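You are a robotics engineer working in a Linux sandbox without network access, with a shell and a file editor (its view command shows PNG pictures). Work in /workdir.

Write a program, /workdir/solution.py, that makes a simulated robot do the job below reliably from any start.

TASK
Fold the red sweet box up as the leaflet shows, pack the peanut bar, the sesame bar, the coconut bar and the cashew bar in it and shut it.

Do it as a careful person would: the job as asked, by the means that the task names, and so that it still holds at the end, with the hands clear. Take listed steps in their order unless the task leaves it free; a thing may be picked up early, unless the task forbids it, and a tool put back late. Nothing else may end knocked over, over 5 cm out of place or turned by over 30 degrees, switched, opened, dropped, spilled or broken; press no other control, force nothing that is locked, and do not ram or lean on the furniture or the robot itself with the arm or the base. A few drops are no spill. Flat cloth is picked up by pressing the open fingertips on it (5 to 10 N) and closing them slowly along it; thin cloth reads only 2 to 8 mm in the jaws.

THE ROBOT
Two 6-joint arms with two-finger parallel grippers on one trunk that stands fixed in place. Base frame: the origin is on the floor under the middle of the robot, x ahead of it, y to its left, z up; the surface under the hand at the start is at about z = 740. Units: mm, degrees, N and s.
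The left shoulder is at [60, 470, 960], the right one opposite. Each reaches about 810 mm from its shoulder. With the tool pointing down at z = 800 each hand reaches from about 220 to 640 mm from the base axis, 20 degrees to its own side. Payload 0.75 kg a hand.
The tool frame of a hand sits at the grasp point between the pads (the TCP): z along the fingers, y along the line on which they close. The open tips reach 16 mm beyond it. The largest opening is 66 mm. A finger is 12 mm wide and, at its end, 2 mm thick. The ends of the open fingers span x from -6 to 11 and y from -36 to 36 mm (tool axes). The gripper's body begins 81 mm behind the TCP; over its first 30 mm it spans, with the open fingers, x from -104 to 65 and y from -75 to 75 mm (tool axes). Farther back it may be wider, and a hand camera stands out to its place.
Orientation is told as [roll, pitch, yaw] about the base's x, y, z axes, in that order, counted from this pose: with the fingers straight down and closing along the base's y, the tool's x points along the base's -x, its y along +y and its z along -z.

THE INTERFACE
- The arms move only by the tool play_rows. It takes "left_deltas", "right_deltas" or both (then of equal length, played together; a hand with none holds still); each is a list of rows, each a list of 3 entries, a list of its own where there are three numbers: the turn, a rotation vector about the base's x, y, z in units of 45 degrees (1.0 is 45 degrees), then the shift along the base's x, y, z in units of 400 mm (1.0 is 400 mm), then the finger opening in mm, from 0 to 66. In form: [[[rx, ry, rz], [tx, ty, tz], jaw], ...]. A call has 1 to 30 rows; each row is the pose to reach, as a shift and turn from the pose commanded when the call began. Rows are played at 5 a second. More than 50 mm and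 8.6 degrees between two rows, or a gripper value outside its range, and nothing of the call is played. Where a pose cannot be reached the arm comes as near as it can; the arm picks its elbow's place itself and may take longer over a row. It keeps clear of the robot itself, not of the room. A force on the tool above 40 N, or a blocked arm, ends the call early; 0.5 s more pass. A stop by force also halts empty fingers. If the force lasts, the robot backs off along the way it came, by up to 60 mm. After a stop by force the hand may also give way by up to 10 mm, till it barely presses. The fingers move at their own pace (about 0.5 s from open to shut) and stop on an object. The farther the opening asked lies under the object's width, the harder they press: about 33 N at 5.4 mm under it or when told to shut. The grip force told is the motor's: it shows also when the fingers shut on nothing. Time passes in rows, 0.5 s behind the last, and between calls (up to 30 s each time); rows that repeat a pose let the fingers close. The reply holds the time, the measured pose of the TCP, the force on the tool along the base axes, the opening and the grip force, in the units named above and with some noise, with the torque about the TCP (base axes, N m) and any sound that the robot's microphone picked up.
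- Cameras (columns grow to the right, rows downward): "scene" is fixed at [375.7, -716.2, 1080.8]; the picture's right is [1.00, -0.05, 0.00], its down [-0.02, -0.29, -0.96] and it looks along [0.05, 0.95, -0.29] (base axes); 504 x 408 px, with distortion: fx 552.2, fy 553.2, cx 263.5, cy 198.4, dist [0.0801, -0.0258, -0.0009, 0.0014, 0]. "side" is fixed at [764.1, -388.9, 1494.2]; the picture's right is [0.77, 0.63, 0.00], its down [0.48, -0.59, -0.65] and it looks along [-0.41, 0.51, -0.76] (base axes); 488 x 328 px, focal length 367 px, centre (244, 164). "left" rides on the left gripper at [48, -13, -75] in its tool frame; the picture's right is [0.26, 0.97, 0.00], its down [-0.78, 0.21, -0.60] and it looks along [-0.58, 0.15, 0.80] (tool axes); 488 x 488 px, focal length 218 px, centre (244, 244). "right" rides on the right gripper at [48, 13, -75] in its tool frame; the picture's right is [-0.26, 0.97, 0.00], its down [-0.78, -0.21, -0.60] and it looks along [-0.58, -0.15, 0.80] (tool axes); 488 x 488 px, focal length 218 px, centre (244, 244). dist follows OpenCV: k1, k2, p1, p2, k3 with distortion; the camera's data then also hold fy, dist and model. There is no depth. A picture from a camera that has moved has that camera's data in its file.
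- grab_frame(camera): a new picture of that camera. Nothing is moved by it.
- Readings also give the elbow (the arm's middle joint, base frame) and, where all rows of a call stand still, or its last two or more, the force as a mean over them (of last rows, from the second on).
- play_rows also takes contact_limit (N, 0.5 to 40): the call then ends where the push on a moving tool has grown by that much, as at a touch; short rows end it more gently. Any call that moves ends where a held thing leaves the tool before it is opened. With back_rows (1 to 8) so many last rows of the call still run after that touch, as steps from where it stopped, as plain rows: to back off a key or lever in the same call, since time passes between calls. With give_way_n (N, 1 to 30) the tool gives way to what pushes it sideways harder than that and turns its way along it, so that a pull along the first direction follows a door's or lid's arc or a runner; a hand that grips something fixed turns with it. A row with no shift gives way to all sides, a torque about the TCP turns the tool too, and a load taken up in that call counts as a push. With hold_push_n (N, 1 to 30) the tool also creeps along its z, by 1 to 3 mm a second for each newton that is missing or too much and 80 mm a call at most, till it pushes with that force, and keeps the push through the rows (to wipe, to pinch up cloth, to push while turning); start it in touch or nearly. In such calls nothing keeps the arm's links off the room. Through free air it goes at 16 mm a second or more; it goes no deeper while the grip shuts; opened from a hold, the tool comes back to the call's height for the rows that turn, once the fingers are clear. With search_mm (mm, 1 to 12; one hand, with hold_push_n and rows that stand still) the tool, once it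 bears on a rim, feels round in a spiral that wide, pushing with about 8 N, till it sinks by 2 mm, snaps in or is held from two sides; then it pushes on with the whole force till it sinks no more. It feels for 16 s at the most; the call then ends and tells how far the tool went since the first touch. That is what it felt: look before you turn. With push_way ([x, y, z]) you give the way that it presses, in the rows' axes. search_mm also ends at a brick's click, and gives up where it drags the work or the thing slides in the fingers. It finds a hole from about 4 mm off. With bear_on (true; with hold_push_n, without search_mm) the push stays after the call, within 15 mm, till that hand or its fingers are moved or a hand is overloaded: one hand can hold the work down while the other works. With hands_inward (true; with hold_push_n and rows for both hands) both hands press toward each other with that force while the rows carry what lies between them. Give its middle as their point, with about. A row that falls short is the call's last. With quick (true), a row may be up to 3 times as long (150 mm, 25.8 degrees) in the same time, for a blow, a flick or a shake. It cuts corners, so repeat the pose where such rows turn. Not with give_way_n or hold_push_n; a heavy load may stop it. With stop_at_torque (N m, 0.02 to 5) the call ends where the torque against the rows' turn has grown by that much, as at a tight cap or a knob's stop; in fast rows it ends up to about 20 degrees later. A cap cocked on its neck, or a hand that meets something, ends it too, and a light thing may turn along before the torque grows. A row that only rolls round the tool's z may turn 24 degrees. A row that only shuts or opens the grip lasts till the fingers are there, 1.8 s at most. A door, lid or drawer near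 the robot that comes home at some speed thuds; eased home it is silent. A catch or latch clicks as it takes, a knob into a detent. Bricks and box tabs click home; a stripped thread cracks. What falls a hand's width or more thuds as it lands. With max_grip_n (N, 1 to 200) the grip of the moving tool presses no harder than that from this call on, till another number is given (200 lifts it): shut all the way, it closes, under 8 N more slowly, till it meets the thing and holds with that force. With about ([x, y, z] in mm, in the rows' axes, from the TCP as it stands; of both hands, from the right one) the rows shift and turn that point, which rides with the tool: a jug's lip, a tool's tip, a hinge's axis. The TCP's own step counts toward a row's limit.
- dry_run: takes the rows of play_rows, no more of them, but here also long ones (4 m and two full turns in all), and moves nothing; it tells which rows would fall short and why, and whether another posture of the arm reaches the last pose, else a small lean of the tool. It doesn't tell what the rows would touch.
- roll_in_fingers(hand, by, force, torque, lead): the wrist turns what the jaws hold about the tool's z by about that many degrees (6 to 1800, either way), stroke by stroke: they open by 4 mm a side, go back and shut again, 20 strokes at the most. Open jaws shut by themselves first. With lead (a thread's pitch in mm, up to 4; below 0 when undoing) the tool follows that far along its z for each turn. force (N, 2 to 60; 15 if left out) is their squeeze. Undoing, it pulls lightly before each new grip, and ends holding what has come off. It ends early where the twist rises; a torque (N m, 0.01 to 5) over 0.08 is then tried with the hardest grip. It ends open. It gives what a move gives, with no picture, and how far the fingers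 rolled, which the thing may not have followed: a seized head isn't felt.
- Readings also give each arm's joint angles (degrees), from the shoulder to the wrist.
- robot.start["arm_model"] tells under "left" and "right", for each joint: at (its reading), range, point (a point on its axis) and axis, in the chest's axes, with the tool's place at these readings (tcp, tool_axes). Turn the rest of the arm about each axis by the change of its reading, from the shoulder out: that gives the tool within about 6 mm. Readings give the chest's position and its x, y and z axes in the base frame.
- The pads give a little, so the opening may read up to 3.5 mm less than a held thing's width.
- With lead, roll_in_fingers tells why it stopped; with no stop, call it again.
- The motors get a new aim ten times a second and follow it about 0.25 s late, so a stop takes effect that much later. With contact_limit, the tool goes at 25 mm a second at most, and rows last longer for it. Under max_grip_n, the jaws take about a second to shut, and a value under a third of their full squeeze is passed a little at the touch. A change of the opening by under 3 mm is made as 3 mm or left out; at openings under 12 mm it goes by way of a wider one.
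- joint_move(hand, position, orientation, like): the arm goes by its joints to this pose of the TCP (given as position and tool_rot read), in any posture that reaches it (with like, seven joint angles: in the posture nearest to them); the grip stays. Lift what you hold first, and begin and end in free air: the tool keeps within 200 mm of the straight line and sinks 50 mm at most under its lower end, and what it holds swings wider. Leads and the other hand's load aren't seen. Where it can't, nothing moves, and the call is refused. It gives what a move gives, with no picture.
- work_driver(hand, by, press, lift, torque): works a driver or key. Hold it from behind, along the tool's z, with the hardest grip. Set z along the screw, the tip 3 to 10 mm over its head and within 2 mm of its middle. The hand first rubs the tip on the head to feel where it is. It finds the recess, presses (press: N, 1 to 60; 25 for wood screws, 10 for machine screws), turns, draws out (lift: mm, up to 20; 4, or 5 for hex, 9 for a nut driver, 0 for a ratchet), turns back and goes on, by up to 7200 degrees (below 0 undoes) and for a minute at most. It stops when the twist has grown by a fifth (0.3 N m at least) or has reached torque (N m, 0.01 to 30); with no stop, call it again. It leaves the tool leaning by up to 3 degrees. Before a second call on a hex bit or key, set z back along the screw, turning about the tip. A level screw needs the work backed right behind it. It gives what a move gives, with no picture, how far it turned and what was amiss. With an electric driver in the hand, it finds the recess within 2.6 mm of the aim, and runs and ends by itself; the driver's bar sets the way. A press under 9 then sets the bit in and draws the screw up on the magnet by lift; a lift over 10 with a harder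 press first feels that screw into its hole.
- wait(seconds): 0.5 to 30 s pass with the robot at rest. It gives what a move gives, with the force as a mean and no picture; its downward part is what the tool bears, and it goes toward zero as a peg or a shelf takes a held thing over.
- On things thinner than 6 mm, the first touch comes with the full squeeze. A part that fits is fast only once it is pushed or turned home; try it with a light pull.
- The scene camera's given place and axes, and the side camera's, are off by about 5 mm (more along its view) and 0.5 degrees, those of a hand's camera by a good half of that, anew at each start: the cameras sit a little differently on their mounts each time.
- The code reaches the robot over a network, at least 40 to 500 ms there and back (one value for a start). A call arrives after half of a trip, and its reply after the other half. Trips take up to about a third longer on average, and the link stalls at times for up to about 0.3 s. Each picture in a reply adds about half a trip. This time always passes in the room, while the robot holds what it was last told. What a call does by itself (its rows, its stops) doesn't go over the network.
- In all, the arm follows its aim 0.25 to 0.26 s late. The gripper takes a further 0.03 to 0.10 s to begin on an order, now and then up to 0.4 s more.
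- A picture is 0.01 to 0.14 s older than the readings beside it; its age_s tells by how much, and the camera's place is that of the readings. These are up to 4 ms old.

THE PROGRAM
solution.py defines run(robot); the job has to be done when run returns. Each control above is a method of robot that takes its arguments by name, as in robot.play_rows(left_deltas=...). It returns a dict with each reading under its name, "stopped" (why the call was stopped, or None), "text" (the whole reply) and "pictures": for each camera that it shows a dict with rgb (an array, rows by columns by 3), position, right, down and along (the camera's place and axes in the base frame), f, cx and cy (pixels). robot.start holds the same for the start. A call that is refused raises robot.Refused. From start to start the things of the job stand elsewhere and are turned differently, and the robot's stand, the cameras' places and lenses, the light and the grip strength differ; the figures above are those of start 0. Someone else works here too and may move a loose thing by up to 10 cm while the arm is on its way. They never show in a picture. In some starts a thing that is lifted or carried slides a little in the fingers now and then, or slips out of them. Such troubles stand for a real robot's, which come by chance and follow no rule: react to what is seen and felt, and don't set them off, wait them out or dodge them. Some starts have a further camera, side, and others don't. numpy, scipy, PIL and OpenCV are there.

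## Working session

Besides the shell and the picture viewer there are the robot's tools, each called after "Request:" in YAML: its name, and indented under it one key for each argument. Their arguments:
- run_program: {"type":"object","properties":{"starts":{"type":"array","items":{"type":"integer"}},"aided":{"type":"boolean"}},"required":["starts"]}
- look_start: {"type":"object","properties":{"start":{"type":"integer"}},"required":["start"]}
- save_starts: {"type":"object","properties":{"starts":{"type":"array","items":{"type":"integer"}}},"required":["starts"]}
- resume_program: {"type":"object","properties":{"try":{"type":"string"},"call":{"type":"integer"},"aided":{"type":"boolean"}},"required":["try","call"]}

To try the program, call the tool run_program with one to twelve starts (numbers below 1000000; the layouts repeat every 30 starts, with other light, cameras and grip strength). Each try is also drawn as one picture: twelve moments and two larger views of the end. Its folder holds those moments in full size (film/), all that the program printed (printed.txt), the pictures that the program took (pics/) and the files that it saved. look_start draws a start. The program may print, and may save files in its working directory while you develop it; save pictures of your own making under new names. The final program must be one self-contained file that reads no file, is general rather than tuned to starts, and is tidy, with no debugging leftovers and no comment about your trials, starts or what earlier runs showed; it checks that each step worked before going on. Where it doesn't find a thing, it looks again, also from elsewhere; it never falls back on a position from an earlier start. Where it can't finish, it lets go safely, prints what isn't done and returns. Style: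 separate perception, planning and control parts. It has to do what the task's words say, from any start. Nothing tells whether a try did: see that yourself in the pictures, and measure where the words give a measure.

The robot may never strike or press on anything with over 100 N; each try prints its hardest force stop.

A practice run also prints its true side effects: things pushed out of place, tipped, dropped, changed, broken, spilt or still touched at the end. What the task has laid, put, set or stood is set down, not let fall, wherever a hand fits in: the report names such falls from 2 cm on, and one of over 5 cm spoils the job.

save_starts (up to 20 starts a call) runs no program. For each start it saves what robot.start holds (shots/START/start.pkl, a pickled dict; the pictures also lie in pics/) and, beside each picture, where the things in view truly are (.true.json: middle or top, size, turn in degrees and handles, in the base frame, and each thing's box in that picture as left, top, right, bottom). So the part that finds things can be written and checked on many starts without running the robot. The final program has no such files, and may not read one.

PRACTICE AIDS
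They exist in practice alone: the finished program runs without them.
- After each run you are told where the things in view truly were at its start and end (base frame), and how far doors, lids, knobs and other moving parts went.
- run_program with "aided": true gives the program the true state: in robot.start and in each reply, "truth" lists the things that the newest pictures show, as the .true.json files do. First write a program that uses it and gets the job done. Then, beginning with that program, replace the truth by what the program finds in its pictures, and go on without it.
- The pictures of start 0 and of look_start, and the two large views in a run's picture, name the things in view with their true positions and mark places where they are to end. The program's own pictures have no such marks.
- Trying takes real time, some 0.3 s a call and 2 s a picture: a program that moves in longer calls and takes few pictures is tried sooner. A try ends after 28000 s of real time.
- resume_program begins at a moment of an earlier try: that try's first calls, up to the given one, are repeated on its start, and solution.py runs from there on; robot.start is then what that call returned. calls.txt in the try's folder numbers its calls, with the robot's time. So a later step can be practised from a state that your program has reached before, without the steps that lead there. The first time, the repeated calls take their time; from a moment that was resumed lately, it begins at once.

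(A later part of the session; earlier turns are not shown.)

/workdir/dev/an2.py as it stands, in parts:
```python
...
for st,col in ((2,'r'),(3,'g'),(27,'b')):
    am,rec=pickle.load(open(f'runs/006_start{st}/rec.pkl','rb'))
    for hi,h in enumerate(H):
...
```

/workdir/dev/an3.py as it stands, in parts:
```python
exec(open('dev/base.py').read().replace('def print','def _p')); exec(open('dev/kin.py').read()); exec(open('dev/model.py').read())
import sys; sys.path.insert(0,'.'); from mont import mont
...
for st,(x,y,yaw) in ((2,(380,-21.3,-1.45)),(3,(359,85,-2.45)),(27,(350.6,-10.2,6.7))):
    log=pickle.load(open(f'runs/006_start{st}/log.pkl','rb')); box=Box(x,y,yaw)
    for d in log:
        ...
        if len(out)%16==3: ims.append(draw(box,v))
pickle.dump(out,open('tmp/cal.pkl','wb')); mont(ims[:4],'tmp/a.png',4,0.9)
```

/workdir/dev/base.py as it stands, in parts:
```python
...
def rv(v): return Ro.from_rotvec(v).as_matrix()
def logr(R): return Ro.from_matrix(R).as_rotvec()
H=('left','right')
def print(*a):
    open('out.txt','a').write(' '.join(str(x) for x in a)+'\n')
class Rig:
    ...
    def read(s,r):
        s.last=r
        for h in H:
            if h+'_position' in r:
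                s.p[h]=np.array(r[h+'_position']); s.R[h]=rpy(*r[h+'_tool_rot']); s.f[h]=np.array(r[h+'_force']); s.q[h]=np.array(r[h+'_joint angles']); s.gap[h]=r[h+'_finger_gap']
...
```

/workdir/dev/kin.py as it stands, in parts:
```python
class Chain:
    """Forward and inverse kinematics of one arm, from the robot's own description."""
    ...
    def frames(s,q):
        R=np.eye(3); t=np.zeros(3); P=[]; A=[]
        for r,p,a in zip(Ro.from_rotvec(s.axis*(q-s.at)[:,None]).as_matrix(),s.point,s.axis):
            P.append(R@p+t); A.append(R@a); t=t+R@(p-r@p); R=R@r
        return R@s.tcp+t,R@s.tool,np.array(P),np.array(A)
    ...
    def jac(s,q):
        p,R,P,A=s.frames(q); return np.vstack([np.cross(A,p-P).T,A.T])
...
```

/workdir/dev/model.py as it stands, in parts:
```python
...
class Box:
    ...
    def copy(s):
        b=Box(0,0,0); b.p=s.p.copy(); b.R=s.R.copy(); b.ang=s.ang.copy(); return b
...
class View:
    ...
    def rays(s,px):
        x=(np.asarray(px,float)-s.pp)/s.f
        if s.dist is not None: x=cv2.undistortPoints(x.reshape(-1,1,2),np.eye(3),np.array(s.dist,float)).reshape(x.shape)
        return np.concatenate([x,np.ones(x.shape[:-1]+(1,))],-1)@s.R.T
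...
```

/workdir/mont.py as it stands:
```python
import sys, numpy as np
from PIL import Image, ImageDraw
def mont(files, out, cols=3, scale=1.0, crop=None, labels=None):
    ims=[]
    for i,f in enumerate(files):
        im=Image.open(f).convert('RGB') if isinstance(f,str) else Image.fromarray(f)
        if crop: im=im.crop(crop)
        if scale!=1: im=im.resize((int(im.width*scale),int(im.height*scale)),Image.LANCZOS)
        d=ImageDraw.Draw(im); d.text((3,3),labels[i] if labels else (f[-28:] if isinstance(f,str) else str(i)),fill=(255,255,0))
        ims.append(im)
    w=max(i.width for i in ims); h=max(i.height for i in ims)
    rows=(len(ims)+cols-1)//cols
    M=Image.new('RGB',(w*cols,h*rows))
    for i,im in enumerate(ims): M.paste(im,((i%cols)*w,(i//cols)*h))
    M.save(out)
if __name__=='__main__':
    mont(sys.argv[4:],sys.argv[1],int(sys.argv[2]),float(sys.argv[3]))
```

View /workdir/tmp/a.png

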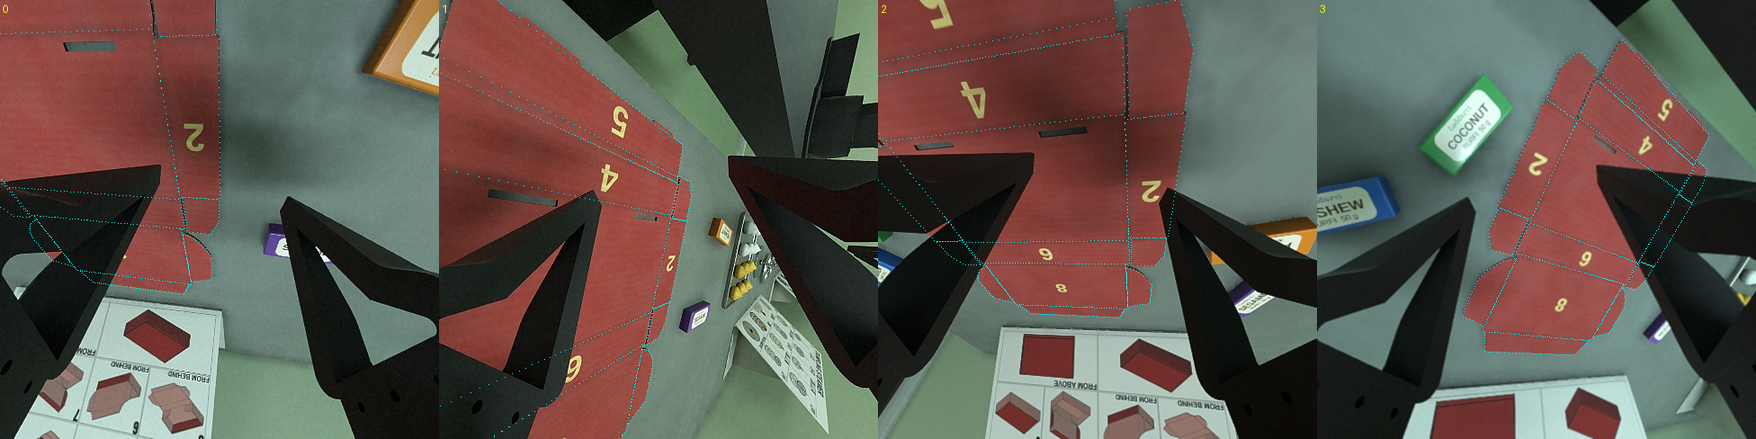

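```bash
cd /workdir; cat > dev/an4.py <<'E'
exec(open('dev/base.py').read().replace('def print','def _p')); exec(open('dev/kin.py').read())
np.set_printoptions(precision=2,suppress=True,linewidth=220)
K=[0,1,3,4,5,6]
out=pickle.load(open('tmp/cal.pkl','rb'))
def sk(v): return np.array([[0,-v[2],v[1]],[v[2],0,-v[0]],[-v[1],v[0],0]])
def feats(C,d):
    q=np.radians(d['q'][K]); p,R,P,A=C.frames(q); c=d['c0']; r=np.pi/180
    Jc=np.vstack([np.cross(A,c-P).T,A.T])*r
    masses=[(1,(P[1]+P[2])/2,0.8),(2,(P[2]+P[4])/2,0.9),(5,p-R[:,2]*120-R[:,0]*10,0.8)]
    tg=np.array([-sum(m*9.81e-3*np.cross(A[j],x-P[j])[2] for k,x,m in masses if k>=j) for j in range(6)])
    J=C.jac(q)
    F={'off':(Jc,3.),'mount_t':(np.vstack([R,0*R]),3.),'mount_r':(np.vstack([0*R,R])*r,0.4),
       'grav':(Jc[:,1:5]*tg[1:5],2.),'sgn':(Jc[:,1:5]*np.tanh(tg[1:5]/0.1),1.),'scale':(Jc*(q-C.at),1.),
       'base_t':(np.vstack([np.eye(3),0*R]),1.0),'base_r':(np.vstack([-sk(c-P[1]),np.eye(3)])*r,0.3),
       'tool_r':(np.vstack([-sk(c-p)@R,R])*r,3.),'sin':(np.c_[Jc*np.sin(q),Jc*np.cos(q)],1.),'fr':(Jc*np.clip((J[:3].T@d['force']/1000),-2,2),0.5)}
    return F
for names in (['off'],['off','mount_t','mount_r','base_t','base_r'],['off','mount_t','mount_r','base_t','base_r','grav'],['off','mount_t','mount_r','base_t','base_r','grav','sgn'],['off','mount_t','mount_r','base_t','base_r','grav','scale'],['off','mount_t','mount_r','base_t','base_r','grav','tool_r'],['off','mount_t','mount_r','base_t','base_r','grav','fr']):
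  print(names); chi=[];loo=[]
  for st in (2,3,27):
    am,rec=pickle.load(open(f'runs/006_start{st}/rec.pkl','rb'))
    for h in H:
        C=Chain(am[h],np.array([0,0,960.])); D=[d for d in out if d['st']==st and d['h']==h and len(d['r'])>60 and np.median(abs(d['r']))<0.35]
        As=[];bs=[];Ls=[]
        for d in D:
            F=feats(C,d); A=np.hstack([F[n][0] for n in names]); pr=np.concatenate([[F[n][1]]*F[n][0].shape[1] for n in names])
            b=np.r_[d['c']-d['c0'],logr(d['Rc']@d['Rc0'].T)]; L=np.linalg.cholesky(np.linalg.inv(d['cov']+np.diag([.3**2]*3+[.001**2]*3))).T
            As.append(A); bs.append(b); Ls.append(L)
        def sol(I): return np.linalg.lstsq(np.vstack([Ls[i]@As[i] for i in I]+[np.diag(1/pr)]),np.concatenate([Ls[i]@bs[i] for i in I]+[0*pr]),rcond=None)[0]
        x=sol(range(len(D))); chi.append(np.sqrt(np.mean([(Ls[i]@(As[i]@x-bs[i]))**2 for i in range(len(D))])))
        for i,d in enumerate(D):
            e=As[i]@sol([j for j in range(len(D)) if j!=i])-bs[i]
            if np.sqrt(np.trace(d['cov'][:3,:3]))<1.6: loo.append(np.r_[e[:3]+np.cross(e[3:],d['p']-d['c']),np.degrees(e[3:])])
        if names[-1] in('grav',): print('  ',st,h,x)
  print('  chi',np.array(chi),'loo',np.sqrt(np.mean(np.square(loo),0)))
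E
python3 dev/an4.py
```

```text
['off']
  chi [2.03 3.36 2.75 1.34 3.42 2.42] loo [1.52 2.05 1.72 0.31 0.3  0.14]
['off', 'mount_t', 'mount_r', 'base_t', 'base_r']
  chi [0.85 0.86 0.76 0.64 1.01 0.99] loo [0.77 0.57 0.78 0.15 0.13 0.1 ]
['off', 'mount_t', 'mount_r', 'base_t', 'base_r', 'grav']
   2 left [-0.79  0.44 -0.31  1.34  1.86  1.91 -0.11 -2.29 -0.94 -0.24  0.3   0.01  3.56  0.4   0.75 -0.17  0.14  0.01 -0.03  0.02 -0.23 -0.1 ]
   2 right [ 0.94  0.93 -1.33 -3.18  1.15  2.87 -3.86 -1.98  3.03  0.31  0.18  0.07 -0.13  1.15  0.56  0.21  0.35  0.01 -0.04  0.04  0.09  0.21]
   3 left [-1.   -0.26  0.24  2.96 -0.3   3.58 -4.89  0.82  0.85 -0.08  0.06 -0.06 -0.03  1.53  0.05 -0.06  0.02  0.01  0.01 -0.04 -0.41 -0.17]
   3 right [-0.06  0.14 -0.17 -0.23  0.5  -0.5   0.65  1.76  1.58  0.01  0.03 -0.04 -0.44  0.71 -0.07  0.15  0.05 -0.    0.01 -0.03  0.1   0.15]
   27 left [ 0.04 -0.72 -0.55  1.06 -2.01  1.66 -0.93  3.9   3.97  0.02  0.2  -0.09 -6.5   1.7  -0.35  0.19  0.52 -0.    0.02  0.09  0.39 -0.09]
   27 right [-1.25 -0.29 -0.36  3.47  0.68 -3.57 -1.41 -3.1   0.91  0.15  0.11 -0.02  1.22 -2.49 -0.72  0.43  0.32 -0.01  0.03  0.04 -0.22  0.31]
  chi [0.85 0.83 0.75 0.63 1.04 0.93] loo [0.75 0.61 0.79 0.15 0.14 0.1 ]
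['off', 'mount_t', 'mount_r', 'base_t', 'base_r', 'grav', 'sgn']
  chi [0.84 0.82 0.75 0.62 1.03 0.93] loo [0.76 0.62 0.79 0.15 0.14 0.1 ]
['off', 'mount_t', 'mount_r', 'base_t', 'base_r', 'grav', 'scale']
  chi [0.83 0.82 0.72 0.59 0.98 0.9 ] loo [0.71 0.58 0.78 0.14 0.14 0.11]
['off', 'mount_t', 'mount_r', 'base_t', 'base_r', 'grav', 'tool_r']
  chi [0.85 0.83 0.75 0.63 1.04 0.93] loo [0.75 0.61 0.79 0.15 0.14 0.1 ]
['off', 'mount_t', 'mount_r', 'base_t', 'base_r', 'grav', 'fr']
  chi [0.83 0.81 0.75 0.61 1.02 0.91] loo [0.78 0.64 0.81 0.15 0.14 0.1 ]
```

```bash
cd /workdir; rm -f tmp/*.png; cat > dev/an5.py <<'E'
import pickle,numpy as np,cv2,sys
sys.path.insert(0,'.'); from mont import mont
ims=[]
for st in (2,):
    log=pickle.load(open(f'runs/006_start{st}/log.pkl','rb'))
    for h in ('left','right'):
        for op in (1,0):
            m=np.mean([d['rgb'].astype(float) for d in log if d['cam']==h and (d['gap'][h]>30)==op],0)
            m=(255*(m/255)**0.5).astype(np.uint8)
            x0=140 if op else 190
            m=cv2.resize(m[160:270,x0:x0+(210 if op else 110)],None,fx=5,fy=5,interpolation=cv2.INTER_CUBIC)
            for x in range(0,m.shape[1],50):
                for y in range(0,m.shape[0],50): cv2.circle(m,(x+2,y+2),1,(255,255,0),-1)
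                cv2.putText(m,str(x0+x//5),(x,10),0,0.35,(255,255,0))
            for y in range(50,m.shape[0],50): cv2.putText(m,str(160+y//5),(0,y),0,0.35,(255,255,0))
            ims.append(m)
cv2.imwrite('tmp/a.png',np.vstack([np.hstack(ims[:2]),np.hstack(ims[2:])])[...,::-1])
E
python3 dev/an5.py
```

```text
(no output)
```

View /workdir/tmp/a.png

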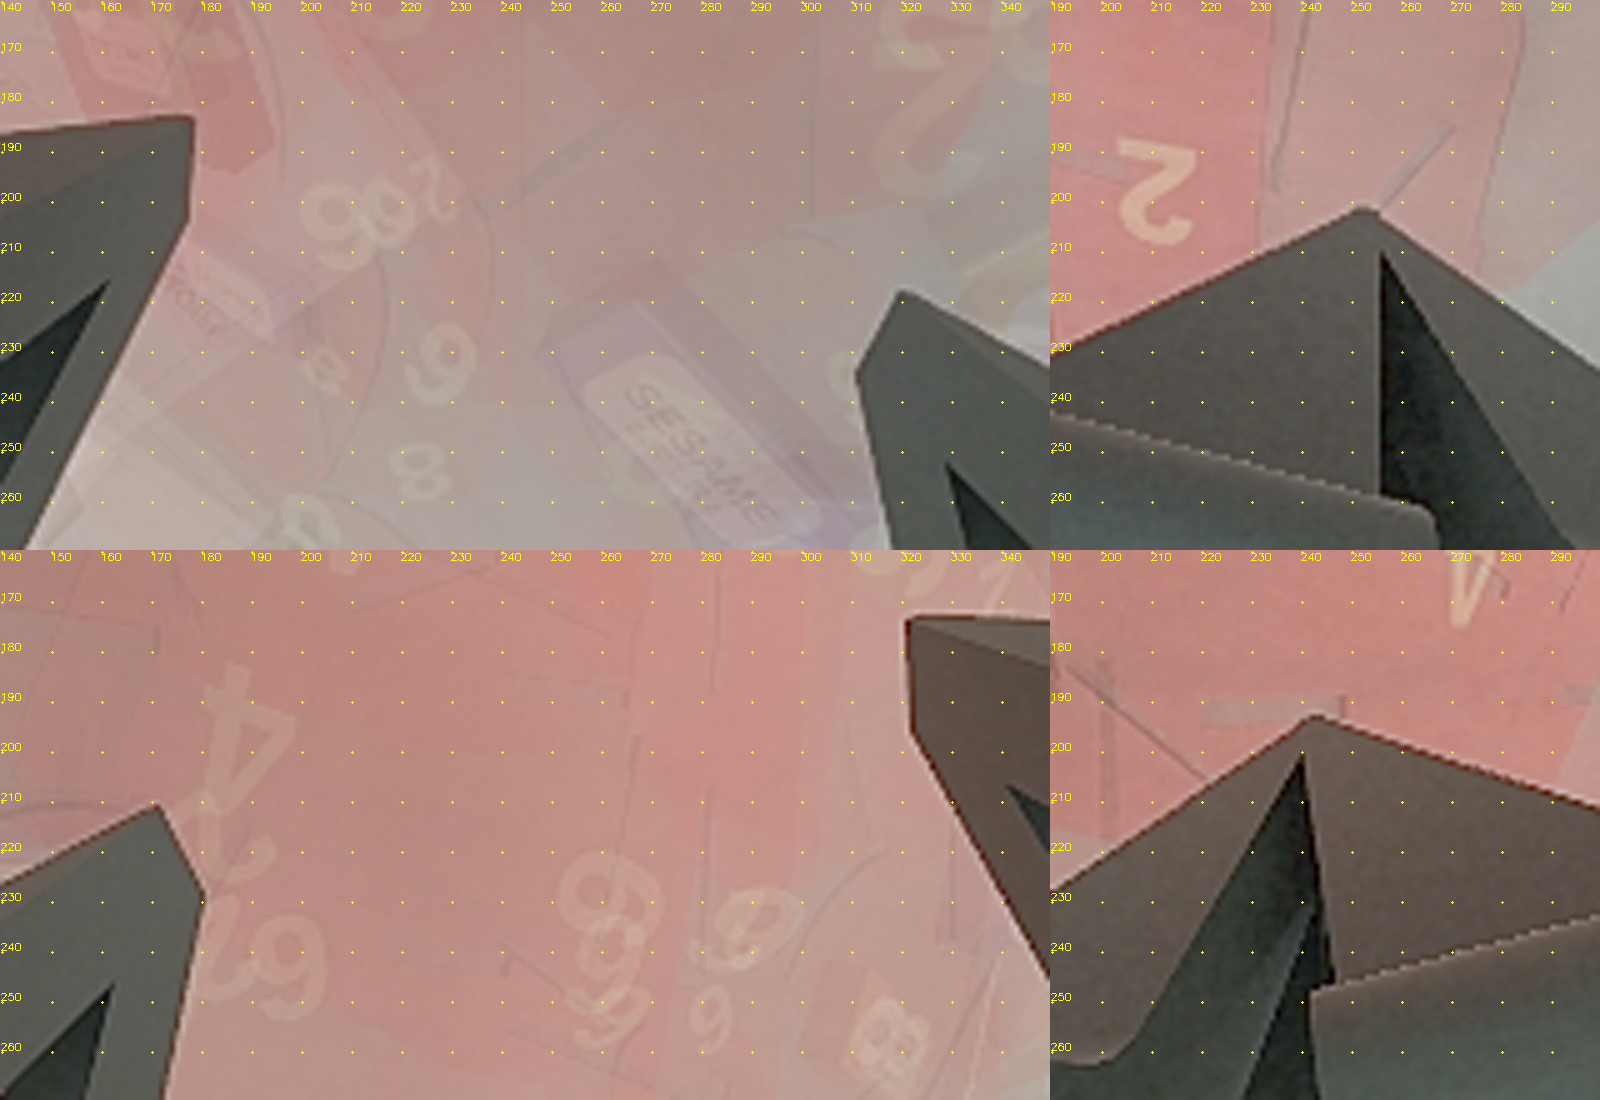

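```bash
cd /workdir; cat > dev/an6.py <<'E'
exec(open('dev/base.py').read().replace('def print','def _p')); exec(open('dev/kin.py').read()); exec(open('dev/model.py').read())
np.set_printoptions(precision=2,suppress=True,linewidth=220)
log=pickle.load(open(f'runs/006_start2/log.pkl','rb'))
M={'left':((-0.11,-2.29,-0.94),(-0.24,0.3,0.01)),'right':((-3.86,-1.98,3.03),(0.31,0.18,0.07))}
PX={'left':[((178.3,182.6),(319.6,217.5)),((177.3,203.5),(310.7,234.5))],'right':[((171,210.8),(320.4,173.6)),((180.2,229),(321.8,197.5))]}
for h in H:
    D=[d for d in log if d['cam']==h]; cs=[];Rs=[]
    for d in D:
        v=View(d); cs.append((v.c-d['p'][h])@d['R'][h]); Rs.append(d['R'][h].T@v.R)
    print(h,np.mean(cs,0),np.std(cs,0)); Rm=Ro.from_matrix(Rs).mean().as_matrix(); print(np.round(Rm.T,4).tolist())
    v.c=np.mean(cs,0)+M[h][0]; v.R=rv(np.radians(M[h][1]))@Rm
    for a,b in PX[h]:
        ra,rb=v.rays(np.array([a,b])); t=np.linalg.lstsq(np.c_[-ra,rb],[0,66,0],rcond=None)[0]; print(v.c+ra*t[0],v.c+rb*t[1])
    for nm,pts in (('A',[(141,187),(146,267)]),('B',[(349,232),(317.5,269)])) if h=='left' else ():
        r=v.rays(np.array(pts,float)); y=-33 if nm=='A' else 33; print(nm,v.c+r*((y-v.c[1])/r[:,1:2]))
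E
python3 dev/an6.py
```

```text
left [ 48.17 -13.18 -74.17] [0.43 0.25 0.17]
[[0.2546, 0.9671, 0.0001], [-0.7759, 0.2043, -0.5968], [-0.5772, 0.1519, 0.8024]]
[  8.15 -33.17  14.92] [ 7.85 32.83 14.79]
[ -2.03 -32.87  15.3 ] [-2.33 33.12 15.13]
A [[ 23.69 -33.   -27.35]
 [ -4.65 -33.   -24.34]]
B [[15.8  33.   -9.28]
 [-7.08 33.   -5.13]]
right [ 48.2   13.05 -74.49] [0.29 0.14 0.21]
[[-0.2564, 0.9666, -0.0006], [-0.7751, -0.206, -0.5973], [-0.5775, -0.1526, 0.802]]
[  7.8  -33.04  16.01] [ 7.81 32.96 16.01]
[ -2.19 -33.11  15.91] [-2.72 32.88 15.62]
```

```bash
cd /workdir; mkdir -p src; cat > src/00_head.py <<'E'
"""Fold the red sweet box as the leaflet shows, pack the four bars in it and shut it.

Parts: models (box, hand, arm), perception, control, planning, the job.
Units: mm, degrees, N.  Box axes: u towards the lid, v to the left, w up.
"""
import cv2
import numpy as np
from scipy.ndimage import map_coordinates
from scipy.spatial.transform import Rotation

HANDS = ("left", "right")
SIGN = {"left": 1, "right": -1}
OTHER = {"left": "right", "right": "left"}
TABLE = 740.0
UP = np.array([0.0, 0.0, 1.0])
DOWNWARD = np.diag([-1.0, 1.0, -1.0])
DEG = np.pi / 180


class Trouble(Exception):
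    """A step did not work and cannot be mended."""


def vec(*values):
    return np.array(values, float)


def unit(v):
    return np.asarray(v, float) / np.linalg.norm(v)


def turn(rotvec):
    """Rotation matrix of a rotation vector given in degrees."""
    return cv2.Rodrigues(np.asarray(rotvec, float) * DEG)[0]


def turn_of(R):
    """Rotation vector, in degrees, of a rotation matrix."""
    return Rotation.from_matrix(R).as_rotvec(degrees=True)


def attitude(roll, pitch, yaw):
    return turn((0, 0, yaw)) @ turn((0, pitch, 0)) @ turn((roll, 0, 0)) @ DOWNWARD


def squared_up(M):
    u, _, v = np.linalg.svd(np.asarray(M, float))
    return u @ v


def skew(v):
    return np.array([[0, -v[2], v[1]], [v[2], 0, -v[0]], [-v[1], v[0], 0]])


def wrap(angle, period=360.0):
    return (angle + period / 2) % period - period / 2


def cosd(a):
    return np.cos(a * DEG)


def sind(a):
    return np.sin(a * DEG)


E
cat > src/10_models.py <<'E'
# ======================================================================== models

CARD = 3.0


def blank_panels():
    """name -> (parent, point on the crease, crease axis, outline), all as the blank lies flat."""
    def strip(u0, u1, v0, v1=None):
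        return [(u0, -v0), (u1, -(v1 or v0)), (u1, v1 or v0), (u0, v0)]

    panels = {
        "base": (None, (0, 0), (1, 0), strip(-62.6, 62.6, 101.5)),
        "front": ("base", (-62.6, 0), (0, 1), strip(-103.7, -62.6, 101.5)),
        "top": ("front", (-103.7, 0), (0, 1), strip(-110.4, -103.7, 98.8)),
        "inner": ("top", (-110.4, 0), (0, 1), strip(-148.5, -110.4, 96, 98.8)),
        "back": ("base", (62.6, 0), (0, -1), strip(62.6, 103.4, 101.5)),
        "lid": ("back", (103.4, 0), (0, -1), strip(103.4, 218.9, 97.1)),
        "flap": ("lid", (218.9, 0), (0, -1), strip(218.9, 251.2, 93, 81)),
    }
    for hand, s in SIGN.items():
        def mirrored(*points):
            return [(u, s * v) for u, v in points][::s]

        panels[hand + " side"] = ("base", (0, s * 101.5), (s, 0), mirrored(
            (-59.2, 101.5), (59.2, 101.5), (59.2, 142.7), (-59.2, 142.7)))
        panels[hand + " front ear"] = (hand + " side", (-59.2, 0), (0, 1), mirrored(
            (-112.4, 104), (-59.2, 104), (-59.2, 141.2), (-92, 141.2), (-112.4, 131)))
        panels[hand + " back ear"] = (hand + " side", (59.2, 0), (0, -1), mirrored(
            (59.2, 104), (107.6, 104), (107.6, 131), (88, 141.2), (59.2, 141.2)))
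        panels[hand + " wing"] = ("lid", (0, s * 97.1), (s, 0), mirrored(
            (109.5, 97.1), (211, 97.1), (199, 130.2), (147, 130.2), (132, 123.5), (119, 112.5)))
    return panels


PANELS = blank_panels()
INDEX = {name: i for i, name in enumerate(PANELS)}
OUTLINES = [np.array(panel[3], float) for panel in PANELS.values()]


def carried_by():
    """[i, j] tells whether folding crease j moves panel i."""
    table = np.zeros((len(PANELS), len(PANELS)), bool)
    for name, i in INDEX.items():
        while name != "base":
            table[i, INDEX[name]] = True
            name = PANELS[name][0]
    return table


def rim_samples(step=4.0):
    """Rows of (panel, u, v, du, dv) along all outlines."""
    rows = []
    for i, outline in enumerate(OUTLINES):
        for a, b in zip(outline, np.roll(outline, -1, 0)):
            n = max(1, int(np.linalg.norm(b - a) / step))
            rows += [(i, *(a + (b - a) * (k + 0.5) / n), *unit(b - a)) for k in range(n)]
    return np.array(rows)


def half_spaces(outline):
    edge = np.roll(outline, -1, 0) - outline
    sides = np.c_[edge[:, 1], -edge[:, 0], np.zeros(len(edge))] / np.linalg.norm(edge, axis=1)[:, None]
    return np.vstack([sides, UP, -UP]), np.r_[(sides[:, :2] * outline).sum(1), CARD, 0]


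CARRIED_BY = carried_by()
RIM = rim_samples()
SOLIDS = [half_spaces(outline) for outline in OUTLINES]


class Box:
    """The box in one state: x, y, z, two tilts and yaw of its base, then the crease angles."""

    def __init__(self, state):
        self.state = np.array(state, float)
        self.p = self.state[:3]
        self.yaw = self.state[5]
        self.R = turn((*self.state[3:5], 0)) @ turn((0, 0, self.yaw))
        axes, origins, pivots, hinges = [], [], [], []
        for i, (parent, crease, axis, _) in enumerate(PANELS.values()):
            R, t = (axes[INDEX[parent]], origins[INDEX[parent]]) if parent else (self.R, self.p)
            crease, axis = vec(*crease, CARD / 2), vec(*axis, 0)
            fold = turn(axis * (self.state[5 + i] if parent else 0))
            pivots.append(R @ crease + t)
            hinges.append(R @ axis)
            axes.append(R @ fold)
            origins.append(t + R @ (crease - fold @ crease))
        self.axes, self.origins = np.array(axes), np.array(origins)
        self.pivots, self.hinges = np.array(pivots), np.array(hinges)

    def __getitem__(self, name):
        return self.state[5 + INDEX[name]]

    def folded(self, angles):
        state = self.state.copy()
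        for name, angle in angles.items():
            state[5 + INDEX[name]] = angle
        return Box(state)

    def at(self, u, v, w=0.0, panel="base"):
        """Where a point given on the flat blank is now; w is 0 on the outer face."""
        return self.axes[INDEX[panel]] @ vec(u, v, w) + self.origins[INDEX[panel]]

    def local(self, points):
        return (points - self.p) @ self.R

    def first_hit(self, eye, rays):
        """For rays eye + t * ray: the panel met first (or -1) and its t."""
        nearest, panel = np.full(len(rays), np.inf), np.full(len(rays), -1)
        for i, (normals, offsets) in enumerate(SOLIDS):
            slope = rays @ self.axes[i] @ normals.T
            slope[np.abs(slope) < 1e-9] = 1e-9
            t = (offsets - normals @ ((eye - self.origins[i]) @ self.axes[i])) / slope
            enter, leave = np.where(slope < 0, t, -np.inf).max(1), np.where(slope > 0, t, np.inf).min(1)
            hit = (enter < leave) & (enter > 0) & (enter < nearest)
            nearest[hit], panel[hit] = enter[hit], i
        return panel, nearest


TIP_X, TIP_Z = 2.8, 15.6
TIP = vec(TIP_X, 0, TIP_Z)


def camera_mount(hand):
    """Nominal place and axes (right, down, along as columns) of a hand's camera in its tool frame."""
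    s = SIGN[hand]
    axes = [[s * 0.2555, 0.9668, 0], [-0.7755, s * 0.205, -0.597], [-0.5773, s * 0.1523, 0.8022]]
    return vec(48.2, -s * 13.1, -74.4), squared_up(np.transpose(axes))


class Chain:
    """Kinematics of one arm by its readings, from the robot's own description."""

    def __init__(self, model, chest, chest_axes):
        used = [0, 1, 3, 4, 5, 6]
        R = squared_up(np.transpose(chest_axes))
        self.at = np.array(model["at"])[used]
        self.limits = np.array(model["range"])[used].T
        self.points = np.array(model["point"])[used] @ R.T + chest
        self.axes = np.array([unit(R @ model["axis"][j]) for j in used])
        self.tcp = R @ model["tcp"] + chest
        self.tool = R @ squared_up(np.transpose(model["tool_axes"]))

    def frames(self, q):
        R, t, points, axes = np.eye(3), np.zeros(3), [], []
        for angle, point, axis in zip(q - self.at, self.points, self.axes):
            points.append(R @ point + t)
            axes.append(R @ axis)
            step = turn(axis * angle)
            t = t + R @ (point - step @ point)
            R = R @ step
        return R @ self.tcp + t, R @ self.tool, np.array(points), np.array(axes)

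    def pose(self, q):
        return self.frames(q)[:2]

    def jacobian(self, q, point=None):
        """mm and degrees of a point riding on the tool, for each degree of each joint."""
        p, _, points, axes = self.frames(q)
        return np.vstack([np.cross(axes, (p if point is None else point) - points).T * DEG, axes.T])

    def solve(self, p, R, q):
        """Joint angles near q for this pose, and by how much they miss it."""
        weight = vec(1, 1, 1, 3, 3, 3)
        for _ in range(40):
            p1, R1, points, axes = self.frames(q)
            miss = np.r_[p - p1, cv2.Rodrigues(R @ R1.T)[0].ravel() / DEG] * weight
            if np.abs(miss).max() < 0.02:
                break
            J = np.vstack([np.cross(axes, p1 - points).T * DEG, axes.T]) * weight[:, None]
            step = np.linalg.solve(J.T @ J + 0.003 * np.eye(6), J.T @ miss)
            q = np.clip(q + step * min(1, 18 / np.abs(step).max()), *self.limits)
        return q, np.linalg.norm(miss)


E
cat > src/20_perception.py <<'E'
# ==================================================================== perception

class View:
    """One picture with its camera.  eye and R are moved to their best estimates by World."""

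    def __init__(self, name, picture):
        self.name, self.rgb = name, picture["rgb"]
        self.eye = self.told_eye = np.array(picture["position"], float)
        self.R = self.told_R = squared_up(np.transpose([picture[k] for k in ("right", "down", "along")]))
        self.focal = vec(picture["f"], picture.get("fy") or picture["f"])
        self.centre = vec(picture["cx"], picture["cy"]) - 0.5
        self.dist = picture.get("dist")
        self.q = self.gap = None
        self.image = cv2.GaussianBlur(self.rgb.astype(np.float32), (0, 0), 0.7)
        r, g, b = cv2.split(self.image)
        self.size = vec(r.shape[1], r.shape[0])
        self.light = np.maximum(r, np.maximum(g, b))
        self.redness = r - np.maximum(g, b)
        self.red = ((self.redness > 0.22 * r + 4) & (g - b < 0.5 * self.redness)).astype(np.float32)
        self.dark = 0.27 * np.percentile(self.light, 85)

    def project(self, points):
        X = (points - self.eye) @ self.R
        depth = np.maximum(X[..., 2], 1e-3)
        x, y = X[..., 0] / depth, X[..., 1] / depth
        if self.dist is not None:
            k1, k2, p1, p2, k3 = self.dist
            r2 = np.minimum(x * x + y * y, 1)
            k = 1 + r2 * (k1 + r2 * (k2 + r2 * k3))
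            x, y = x * k + 2 * p1 * x * y + p2 * (r2 + 2 * x * x), y * k + p1 * (r2 + 2 * y * y) + 2 * p2 * x * y
        return np.stack([x, y], -1) * self.focal + self.centre

    def rays(self, pixels):
        x = (np.asarray(pixels, float) - self.centre) / self.focal
        if self.dist is not None and x.size:
            x = cv2.undistortPoints(x.reshape(-1, 1, 2), np.eye(3), vec(*self.dist)).reshape(x.shape)
        return np.concatenate([x, np.ones(x.shape[:-1] + (1,))], -1) @ self.R.T

    def shows(self, points, pixels, border=3):
        ahead = (points - self.eye) @ self.R[:, 2] > 25
        return ahead & (pixels > border).all(-1) & (pixels < self.size - 1 - border).all(-1)

    def slope(self, points, normals):
        """Pixels along each picture normal for a shift of each point by 1 mm along x, y, z."""
        X, n = (points - self.eye) @ self.R, normals * self.focal
        return np.c_[n / X[:, 2:], -(n * X[:, :2]).sum(1) / X[:, 2] ** 2] @ self.R.T


def sample(image, pixels):
    return map_coordinates(image, [pixels[..., 1], pixels[..., 0]], order=1, mode="nearest")


def across(view, points, tangents, inward):
    """Pixels of edge points, their picture normals pointing away from inward, and pixels per mm."""
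    pixels = view.project(points)
    along = view.project(points + tangents) - pixels
    scale = np.linalg.norm(along, axis=1) + 1e-9
    normals = np.c_[along[:, 1], -along[:, 0]] / scale[:, None]
    normals *= -np.sign(((view.project(inward) - pixels) * normals).sum(1))[:, None]
    return pixels, normals, scale


def steepest_fall(profiles, allowed, steps, least):
    """Where each profile (at half-pixel steps) falls most, and whether it falls enough."""
    fall, steps = profiles[:, 4:-8] - profiles[:, 8:-4], steps[6:-6]
    score = np.where(allowed, fall, 0) * (1 - 0.3 * (steps / steps[-1]) ** 2)
    rows, j = np.arange(len(score)), score.argmax(1)
    found = (score[rows, j] > least) & (j > 0) & (j < len(steps) - 1)
    j = np.clip(j, 1, len(steps) - 2)
    a, b, c = fall[rows, j - 1], fall[rows, j], fall[rows, j + 1]
    return steps[j] + 0.25 * np.clip((a - c) / np.minimum(a - 2 * b + c, -1e-6), -2, 2), found


def search_lines(pixels, normals, reach):
    steps = np.arange(-reach - 3, reach + 3.01, 0.5)
    return steps, pixels[:, None] + normals[:, None] * steps[None, :, None]


def box_edges(box, view, reach):
    """Match the outline of the box against the red in the picture.

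    Returns the panels, points, picture normals, matched pixels and weights of the matches.
    """
    panel = RIM[:, 0].astype(int)
    axes = box.axes[panel]
    outer = np.einsum("nij,nj->ni", axes[:, :, :2], RIM[:, 1:3]) + box.origins[panel]
    tangent, face = np.einsum("nij,nj->ni", axes[:, :, :2], RIM[:, 3:5]), axes[:, :, 2]
    outward = np.cross(tangent, face)
    inner_seen = (((view.eye - outer) * face).sum(1) > CARD / 2)[:, None]
    near, far = outer + face * CARD * inner_seen, outer + face * CARD * ~inner_seen
    rim_seen = ((view.eye - outer) * outward).sum(1) > 0
    rim_lit = (rim_seen & (outward[:, 2] > np.where(inner_seen, face, -face)[:, 2] - 0.3))[:, None]
    points = np.where(rim_lit, far, near)
    pixels, normals, scale = across(view, points, tangent, np.where(rim_lit, near, points - outward))
    dark_rim = np.where(rim_seen, np.abs(((view.project(far) - pixels) * normals).sum(1)), 0)[:, None]
    i = np.nonzero(view.shows(points, pixels) & (scale > 0.12))[0]
    sight = points[i] - view.eye
    i = i[box.first_hit(view.eye, sight)[1] > 1 - 1.5 / np.linalg.norm(sight, axis=1)]
    for beyond in (1.0, 3.0):
        i = i[box.first_hit(view.eye, view.rays(pixels[i] + normals[i] * (dark_rim[i] + beyond)))[0] < 0]
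    steps, lines = search_lines(pixels[i], normals[i], reach)
    red = sample(view.red, lines)
    behind = sample(view.light, lines[:, 12:] + (normals[i] * dark_rim[i])[:, None])
    allowed = (red[:, :-12] > 0.5) & (red[:, 12:] < 0.5) & (behind > view.dark)
    shift, found = steepest_fall(sample(view.redness, lines), allowed, steps, 6)
    i, shift = i[found], shift[found]
    return panel[i], points[i], normals[i], pixels[i] + normals[i] * shift[:, None], np.minimum(1, scale[i] * 4 / 3)


def finger_edges(view, p, R, reach):
    """Match the ends of the open fingers against the dark shapes in their own camera's picture."""
    s, points, tangents, inward = SIGN[view.name], [], [], []
    for side, near_x, far_x in ((-s, 13.7, -3.2), (s, 12.9, -5.9)):
        corners = [vec(x, side * view.gap / 2, z) for x, z in ((near_x, 0), (7.9, TIP_Z), (-2.3, TIP_Z), (far_x, 0))]
        for a, b in zip(corners, corners[1:]):
            for t in np.linspace(0.2, 0.8, 7):
                points.append(a + (b - a) * t)
                tangents.append(unit(b - a))
                inward.append(vec(TIP_X, a[1], 5))
    points = np.array(points) @ R.T + p
    pixels, normals, _ = across(view, points, np.array(tangents) @ R.T, np.array(inward) @ R.T + p)
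    steps, lines = search_lines(pixels, normals, reach)
    light = sample(view.light, lines)
    allowed = (light[:, :-12] < 1.3 * view.dark) & (light[:, 12:] > 1.7 * light[:, :-12])
    shift, found = steepest_fall(-light, allowed, steps, 12)
    return points[found], normals[found], (pixels + normals * shift[:, None])[found]


def find_blank(views):
    """x, y and yaw of the flat blank, by matching its shape to the red seen on the table."""
    cell = 5.0
    x, y = np.meshgrid(np.arange(-100, 900, cell), np.arange(-700, 700, cell))
    table = np.stack([x, y, np.full_like(x, TABLE + CARD)], -1)
    votes = np.zeros(x.shape, np.float32)
    for view in views:
        pixels = view.project(table)
        seen = view.shows(table, pixels) & (sample(view.light, pixels) > view.dark)
        votes += seen * (2 * sample(view.red, pixels) - 1) * (0.5 if view.name in HANDS else 1)
    half, best = 60, (-np.inf,)
    for yaw in range(-180, 180, 3):
        shape = np.zeros((2 * half + 1, 2 * half + 1), np.uint8)
        for outline in OUTLINES:
            corners = outline @ turn((0, 0, yaw))[:2, :2].T / cell + half
            cv2.fillConvexPoly(shape, np.int32(corners * 16), 1, shift=4)
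        pattern = 2.0 * shape - cv2.dilate(shape, np.ones((7, 7), np.uint8))
        pattern[cv2.erode(shape, np.ones((9, 9), np.uint8)) > 0] = 0.3
        score = cv2.filter2D(votes, -1, pattern.astype(np.float32), borderType=cv2.BORDER_CONSTANT)
        score += 0.5 * pattern[pattern < 0].sum() * len(views)
        k = np.unravel_index(score.argmax(), score.shape)
        best = max(best, (score[k], x[k], y[k], yaw))
    return best[1:]


class World:
    """One Gaussian estimate of the arms' reading errors, the cameras' mounts and the box."""

    ARM_SPREAD = [1.2, 0.8, 0.8, 2.8, 1.8, 3.0] + [2.5] * 3 + [0.3] * 3 + [3.0] * 3 + [0.3] * 3
    PART = {"left": slice(0, 18), "right": slice(18, 36), "scene": slice(36, 42), "side": slice(42, 48),
            "box": slice(48, 53 + len(PANELS))}

    def __init__(self, chains):
        self.chains = chains
        fixed = [6.0] * 3 + [0.5] * 3
        spread = self.ARM_SPREAD * 2 + fixed * 2 + [20, 20, 0.1, 0.05, 0.05, 5] + [0.3] * (len(PANELS) - 1)
        self.x = np.zeros(len(spread))
        self.x[self.PART["box"].start + 2] = TABLE
        self.cov = np.diag(np.square(spread))

    @property
    def box(self):
        return Box(self.x[self.PART["box"]])

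    def slot(self, name):
        pose = {"x": 0, "y": 1, "z": 2, "roll": 3, "pitch": 4, "yaw": 5}
        return self.PART["box"].start + (pose[name] if name in pose else 5 + INDEX[name])

    def expect(self, name, value, spread):
        """Forget what was known of one number of the box and take this guess for it."""
        i = self.slot(name)
        self.cov[i, :] = self.cov[:, i] = 0
        self.cov[i, i] = spread ** 2
        if value is not None:
            self.x[i] = value

    def spread(self, name):
        return np.sqrt(self.cov[self.slot(name), self.slot(name)])

    def tool(self, hand, q):
        """True pose of the TCP at these joint readings."""
        x, shoulder = self.x[self.PART[hand]], self.chains[hand].points[1]
        p, R = self.chains[hand].pose(q + x[:6])
        stand = turn(x[9:12])
        return stand @ (p - shoulder) + shoulder + x[6:9], stand @ R

    def joints(self, hand, p, R, near):
        """Joint readings at which the TCP truly has this pose, and by how much they miss it."""
        x, shoulder = self.x[self.PART[hand]], self.chains[hand].points[1]
        stand = turn(x[9:12]).T
        q, miss = self.chains[hand].solve(stand @ (p - x[6:9] - shoulder) + shoulder, stand @ R, near + x[:6])
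        return q - x[:6], miss

    def place(self, view, jitter=np.zeros(6)):
        """Put the view's camera at its best estimate; returns how that depends on the unknowns."""
        part, D = self.PART[view.name], np.zeros((6, len(self.x)))
        x = self.x[part]
        if view.name in HANDS:
            p, R = self.tool(view.name, view.q)
            offset, axes = camera_mount(view.name)
            view.eye, view.R = p + R @ (offset + x[12:15]), R @ turn(x[15:18]) @ axes
            chain, zero = self.chains[view.name], np.zeros((3, 3))
            D[:, part] = np.hstack([chain.jacobian(view.q + x[:6], view.eye), np.block(
                [[np.eye(3), -skew(view.eye - chain.points[1]) * DEG, R, zero], [zero, np.eye(3), zero, R]])])
        else:
            view.eye, view.R = view.told_eye + x[:3], turn(x[3:]) @ view.told_R
            D[:, part] = np.eye(6)
        view.eye, view.R = view.eye + jitter[:3], turn(jitter[3:]) @ view.R
        return D

    def absorb(self, views, reaches=(8, 5, 3, 3), fingers=False, jitter=1.0):
        """Refine all unknowns by these views; returns the number of good edge matches."""
        n, prior = len(self.x), np.r_[self.x, np.zeros(6 * len(views))]
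        stiffness = np.diag(np.r_[np.zeros(n), np.tile(1 / np.square(jitter * vec(.4, .4, .4, .1, .1, .1)), len(views))])
        stiffness[:n, :n] = np.linalg.inv(self.cov)
        state = prior.copy()
        for reach in reaches:
            noise, matches = max(0.7, reach / 5), [None] * len(views)
            for _ in range(4):
                box, normal, pull, good = self.box, stiffness.copy(), stiffness @ (prior - state), 0
                for k, view in enumerate(views):
                    own = slice(n + 6 * k, n + 6 * k + 6)
                    D = self.place(view, state[own])
                    if matches[k] is None:
                        matches[k] = self._match(box, view, reach, fingers)
                    J, miss, weight = self._linearise(box, view, D, *matches[k], len(state), own)
                    weight = weight / (1 + (miss / noise) ** 2) / (3 * noise ** 2)
                    normal += J.T @ (J * weight[:, None])
                    pull += J.T @ (weight * miss)
                    good += int((np.abs(miss) < 1).sum())
                state += np.linalg.solve(normal, pull)
                self.x = state[:n].copy()
        self.cov = np.linalg.inv(normal)[:n, :n]
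        return good

    def _match(self, box, view, reach, fingers):
        panel, points, normals, pixels, weight = box_edges(box, view, reach)
        flat = np.einsum("ni,nij->nj", points - box.origins[panel], box.axes[panel])
        own = None
        if fingers and view.name in HANDS and view.gap > 60:
            p, R = self._tool_of(view)
            tips, tip_normals, tip_pixels = finger_edges(view, p, R, reach)
            own = (tips - p) @ R, tip_normals, tip_pixels
        return (panel, flat, normals, pixels, weight), own

    def _tool_of(self, view):
        x, (offset, axes) = self.x[self.PART[view.name]], camera_mount(view.name)
        R = view.R @ (turn(x[15:18]) @ axes).T
        return view.eye - R @ (offset + x[12:15]), R

    def _linearise(self, box, view, D, edges, tips, size, own):
        panel, flat, normals, pixels, weight = edges
        points = np.einsum("nij,nj->ni", box.axes[panel], flat) + box.origins[panel]
        G, J, first = view.slope(points, normals), np.zeros((len(panel), size)), self.PART["box"].start
        J[:, own] = -np.c_[G, np.cross(points - view.eye, G) * DEG]
        J[:, :len(self.x)] = J[:, own] @ D
        J[:, first:first + 6] = np.c_[G, np.cross(points - box.p, G) * DEG]
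        swing = (np.cross(box.hinges, points[:, None] - box.pivots) * G[:, None]).sum(2) * DEG
        J[:, first + 6:len(self.x)] = (swing * CARRIED_BY[panel])[:, 1:]
        miss = ((pixels - view.project(points)) * normals).sum(1)
        if tips is not None:
            p, R = self._tool_of(view)
            points, mount = tips[0] @ R.T + p, self.PART[view.name].start + 12
            G, K = view.slope(points, tips[1]), np.zeros((len(points), size))
            K[:, mount:mount + 6] = -np.c_[G @ R, np.cross(points - view.eye, G) @ R * DEG]
            J, weight = np.vstack([J, K]), np.r_[weight, np.ones(len(K))]
            miss = np.r_[miss, ((tips[2] - view.project(points)) * tips[1]).sum(1)]
        return J, miss, weight


E
cat > dev/util.py <<'E'
import sys,pickle,glob,json,time,os
sys.path.insert(0,'/workdir')
from mont import mont
for _f in sorted(glob.glob('/workdir/src/[0-8]*.py')): exec(compile(open(_f).read(),_f,'exec'))
np.set_printoptions(precision=2,suppress=True,linewidth=220)
K6=[0,1,3,4,5,6]
def draw(box,v,scale=1,gamma=0.8):
    im=cv2.resize((255*(v.rgb/255.)**gamma).astype(np.uint8),None,fx=scale,fy=scale).copy(); k=RIM[:,0].astype(int)
    n=box.axes[k][:,:,2]; P=np.einsum('nij,nj->ni',box.axes[k][:,:,:2],RIM[:,1:3])+box.origins[k]; P=P+n*CARD*(((v.eye-P)*n).sum(1)>0)[:,None]
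    vis=(box.first_hit(v.eye,P-v.eye)[1]>1-2/np.linalg.norm(P-v.eye,axis=1))&((P-v.eye)@v.R[:,2]>20)
    for p in (v.project(P[vis])+.5)*scale-.5: cv2.circle(im,(int(round(p[0])),int(round(p[1]))),max(0,int(scale)-1),(0,255,255),-1)
    return im
def start_views(s):
    d=pickle.load(open(f'/workdir/shots/{s}/start.pkl','rb'))
    ch={h:Chain(d['arm_model'][h],d['chest position'],d['chest axes']) for h in HANDS}
    vs=[View(n,p) for n,p in d['pictures'].items()]
    for v in vs:
        if v.name in HANDS:
            o,a=camera_mount(v.name); R=v.told_R@a.T; v.q=ch[v.name].solve(v.told_eye-R@o,R,ch[v.name].at)[0]; v.gap=66
    T={}
    for f in glob.glob(f'/workdir/shots/{s}/pics/*.true.json'):
        for t in json.load(open(f))['things']: T[t['name']]=t
    return d,ch,vs,T
E
cat > dev/an7.py <<'E'
exec(open('dev/util.py').read())
for s in range(0,40):
    d,ch,vs,T=start_views(s); t=time.time()
    vs=[v for v in vs if v.name!='side' or s%2]
    x,y,yaw=find_blank(vs); W=World(ch)
    for n,val,sp in (('x',x,15),('y',y,15),('yaw',yaw,4)): W.expect(n,val,sp)
    W.absorb([v for v in vs if v.name not in HANDS],(10,6,3))
    g=W.absorb([v for v in vs if v.name in HANDS],(24,16,10,6,3,3),fingers=True)
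    b=T['red sweet box']; B=W.box
    print(s,np.array([x,y,yaw])-[*b['centre'][:2],b['yaw']+90],np.r_[B.p[:2],B.yaw]-[*b['centre'][:2],b['yaw']+90],g,W.x[12:15],W.x[30:33],'%.1f'%(time.time()-t)) if s%3==2 or s==27 or s==3 or np.abs(np.r_[B.p[:2],B.yaw*3]-[*b['centre'][:2],(b['yaw']+90)*3]).max()>9 else 0
E
python3 dev/an7.py
```

```text
2 [0. 1. 1.] [-2.44 -1.94 -0.47] 467 [ 0.05 -2.07 -0.32] [-3.59 -2.34  2.36] 0.6
3 [11.  0. -1.] [ 0.59  0.11 -0.34] 386 [-5.02  0.24  1.18] [-0.18  1.64  1.11] 0.7
5 [-2. -1. -2.] [-1.78 -4.06 -0.27] 365 [-0.25  2.38 -2.17] [-3.45 -2.13 -0.23] 0.6
8 [-3. 14.  1.] [-2.25  7.88  0.44] 430 [ 1.06 -0.91 -3.25] [-2.5  -3.44  0.41] 0.6
11 [ 0. -6.  1.] [-2.25  0.33 -0.07] 355 [-2.2   1.94 -2.51] [ 2.26 -1.11 -0.32] 0.6
14 [-7.  2.  1.] [-0.19  0.35 -0.21] 463 [-6.17 -0.79  3.82] [-1.13 -0.64 -1.46] 0.5
17 [ 0. -5.  0.] [0.22 0.36 0.37] 488 [-1.64  2.07 -0.18] [-0.47 -0.53 -1.66] 0.6
20 [-4.  1.  1.] [-0.96  4.43 -0.25] 568 [ 1.17 -0.96 -1.21] [-1.48  0.67  1.18] 0.6
23 [15.  4. -2.] [-2.08 -0.93 -0.33] 292 [-2.17  3.75  4.19] [-3.55  0.66  2.24] 0.6
26 [0. 2. 2.] [-3.07  3.33 -0.31] 376 [ 2.38 -2.23 -2.57] [-2.55  0.88 -0.67] 0.6
27 [-11.   5.  -1.] [-3.86  2.9  -0.73] 522 [-1.9   3.66  3.09] [-1.93 -3.43  0.42] 0.6
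29 [-3.  4.  1.] [-2.6  -1.49 -0.31] 492 [-3.31 -3.43  0.97] [-1.18 -0.3   0.9 ] 0.7
32 [  0. -14.   1.] [-1.54 -5.4  -0.39] 474 [-2.46  2.24 -2.89] [ 0.41  0.58 -0.18] 0.6
35 [-7. -1.  1.] [-4.04 -2.22 -0.34] 467 [-3.47  4.06  0.5 ] [-0.73 -2.02 -2.3 ] 0.7
38 [  7. -12.   1.] [3.17 1.96 0.47] 399 [-1.38 -0.64  1.8 ] [-0.4  -2.25  2.01] 0.6
```

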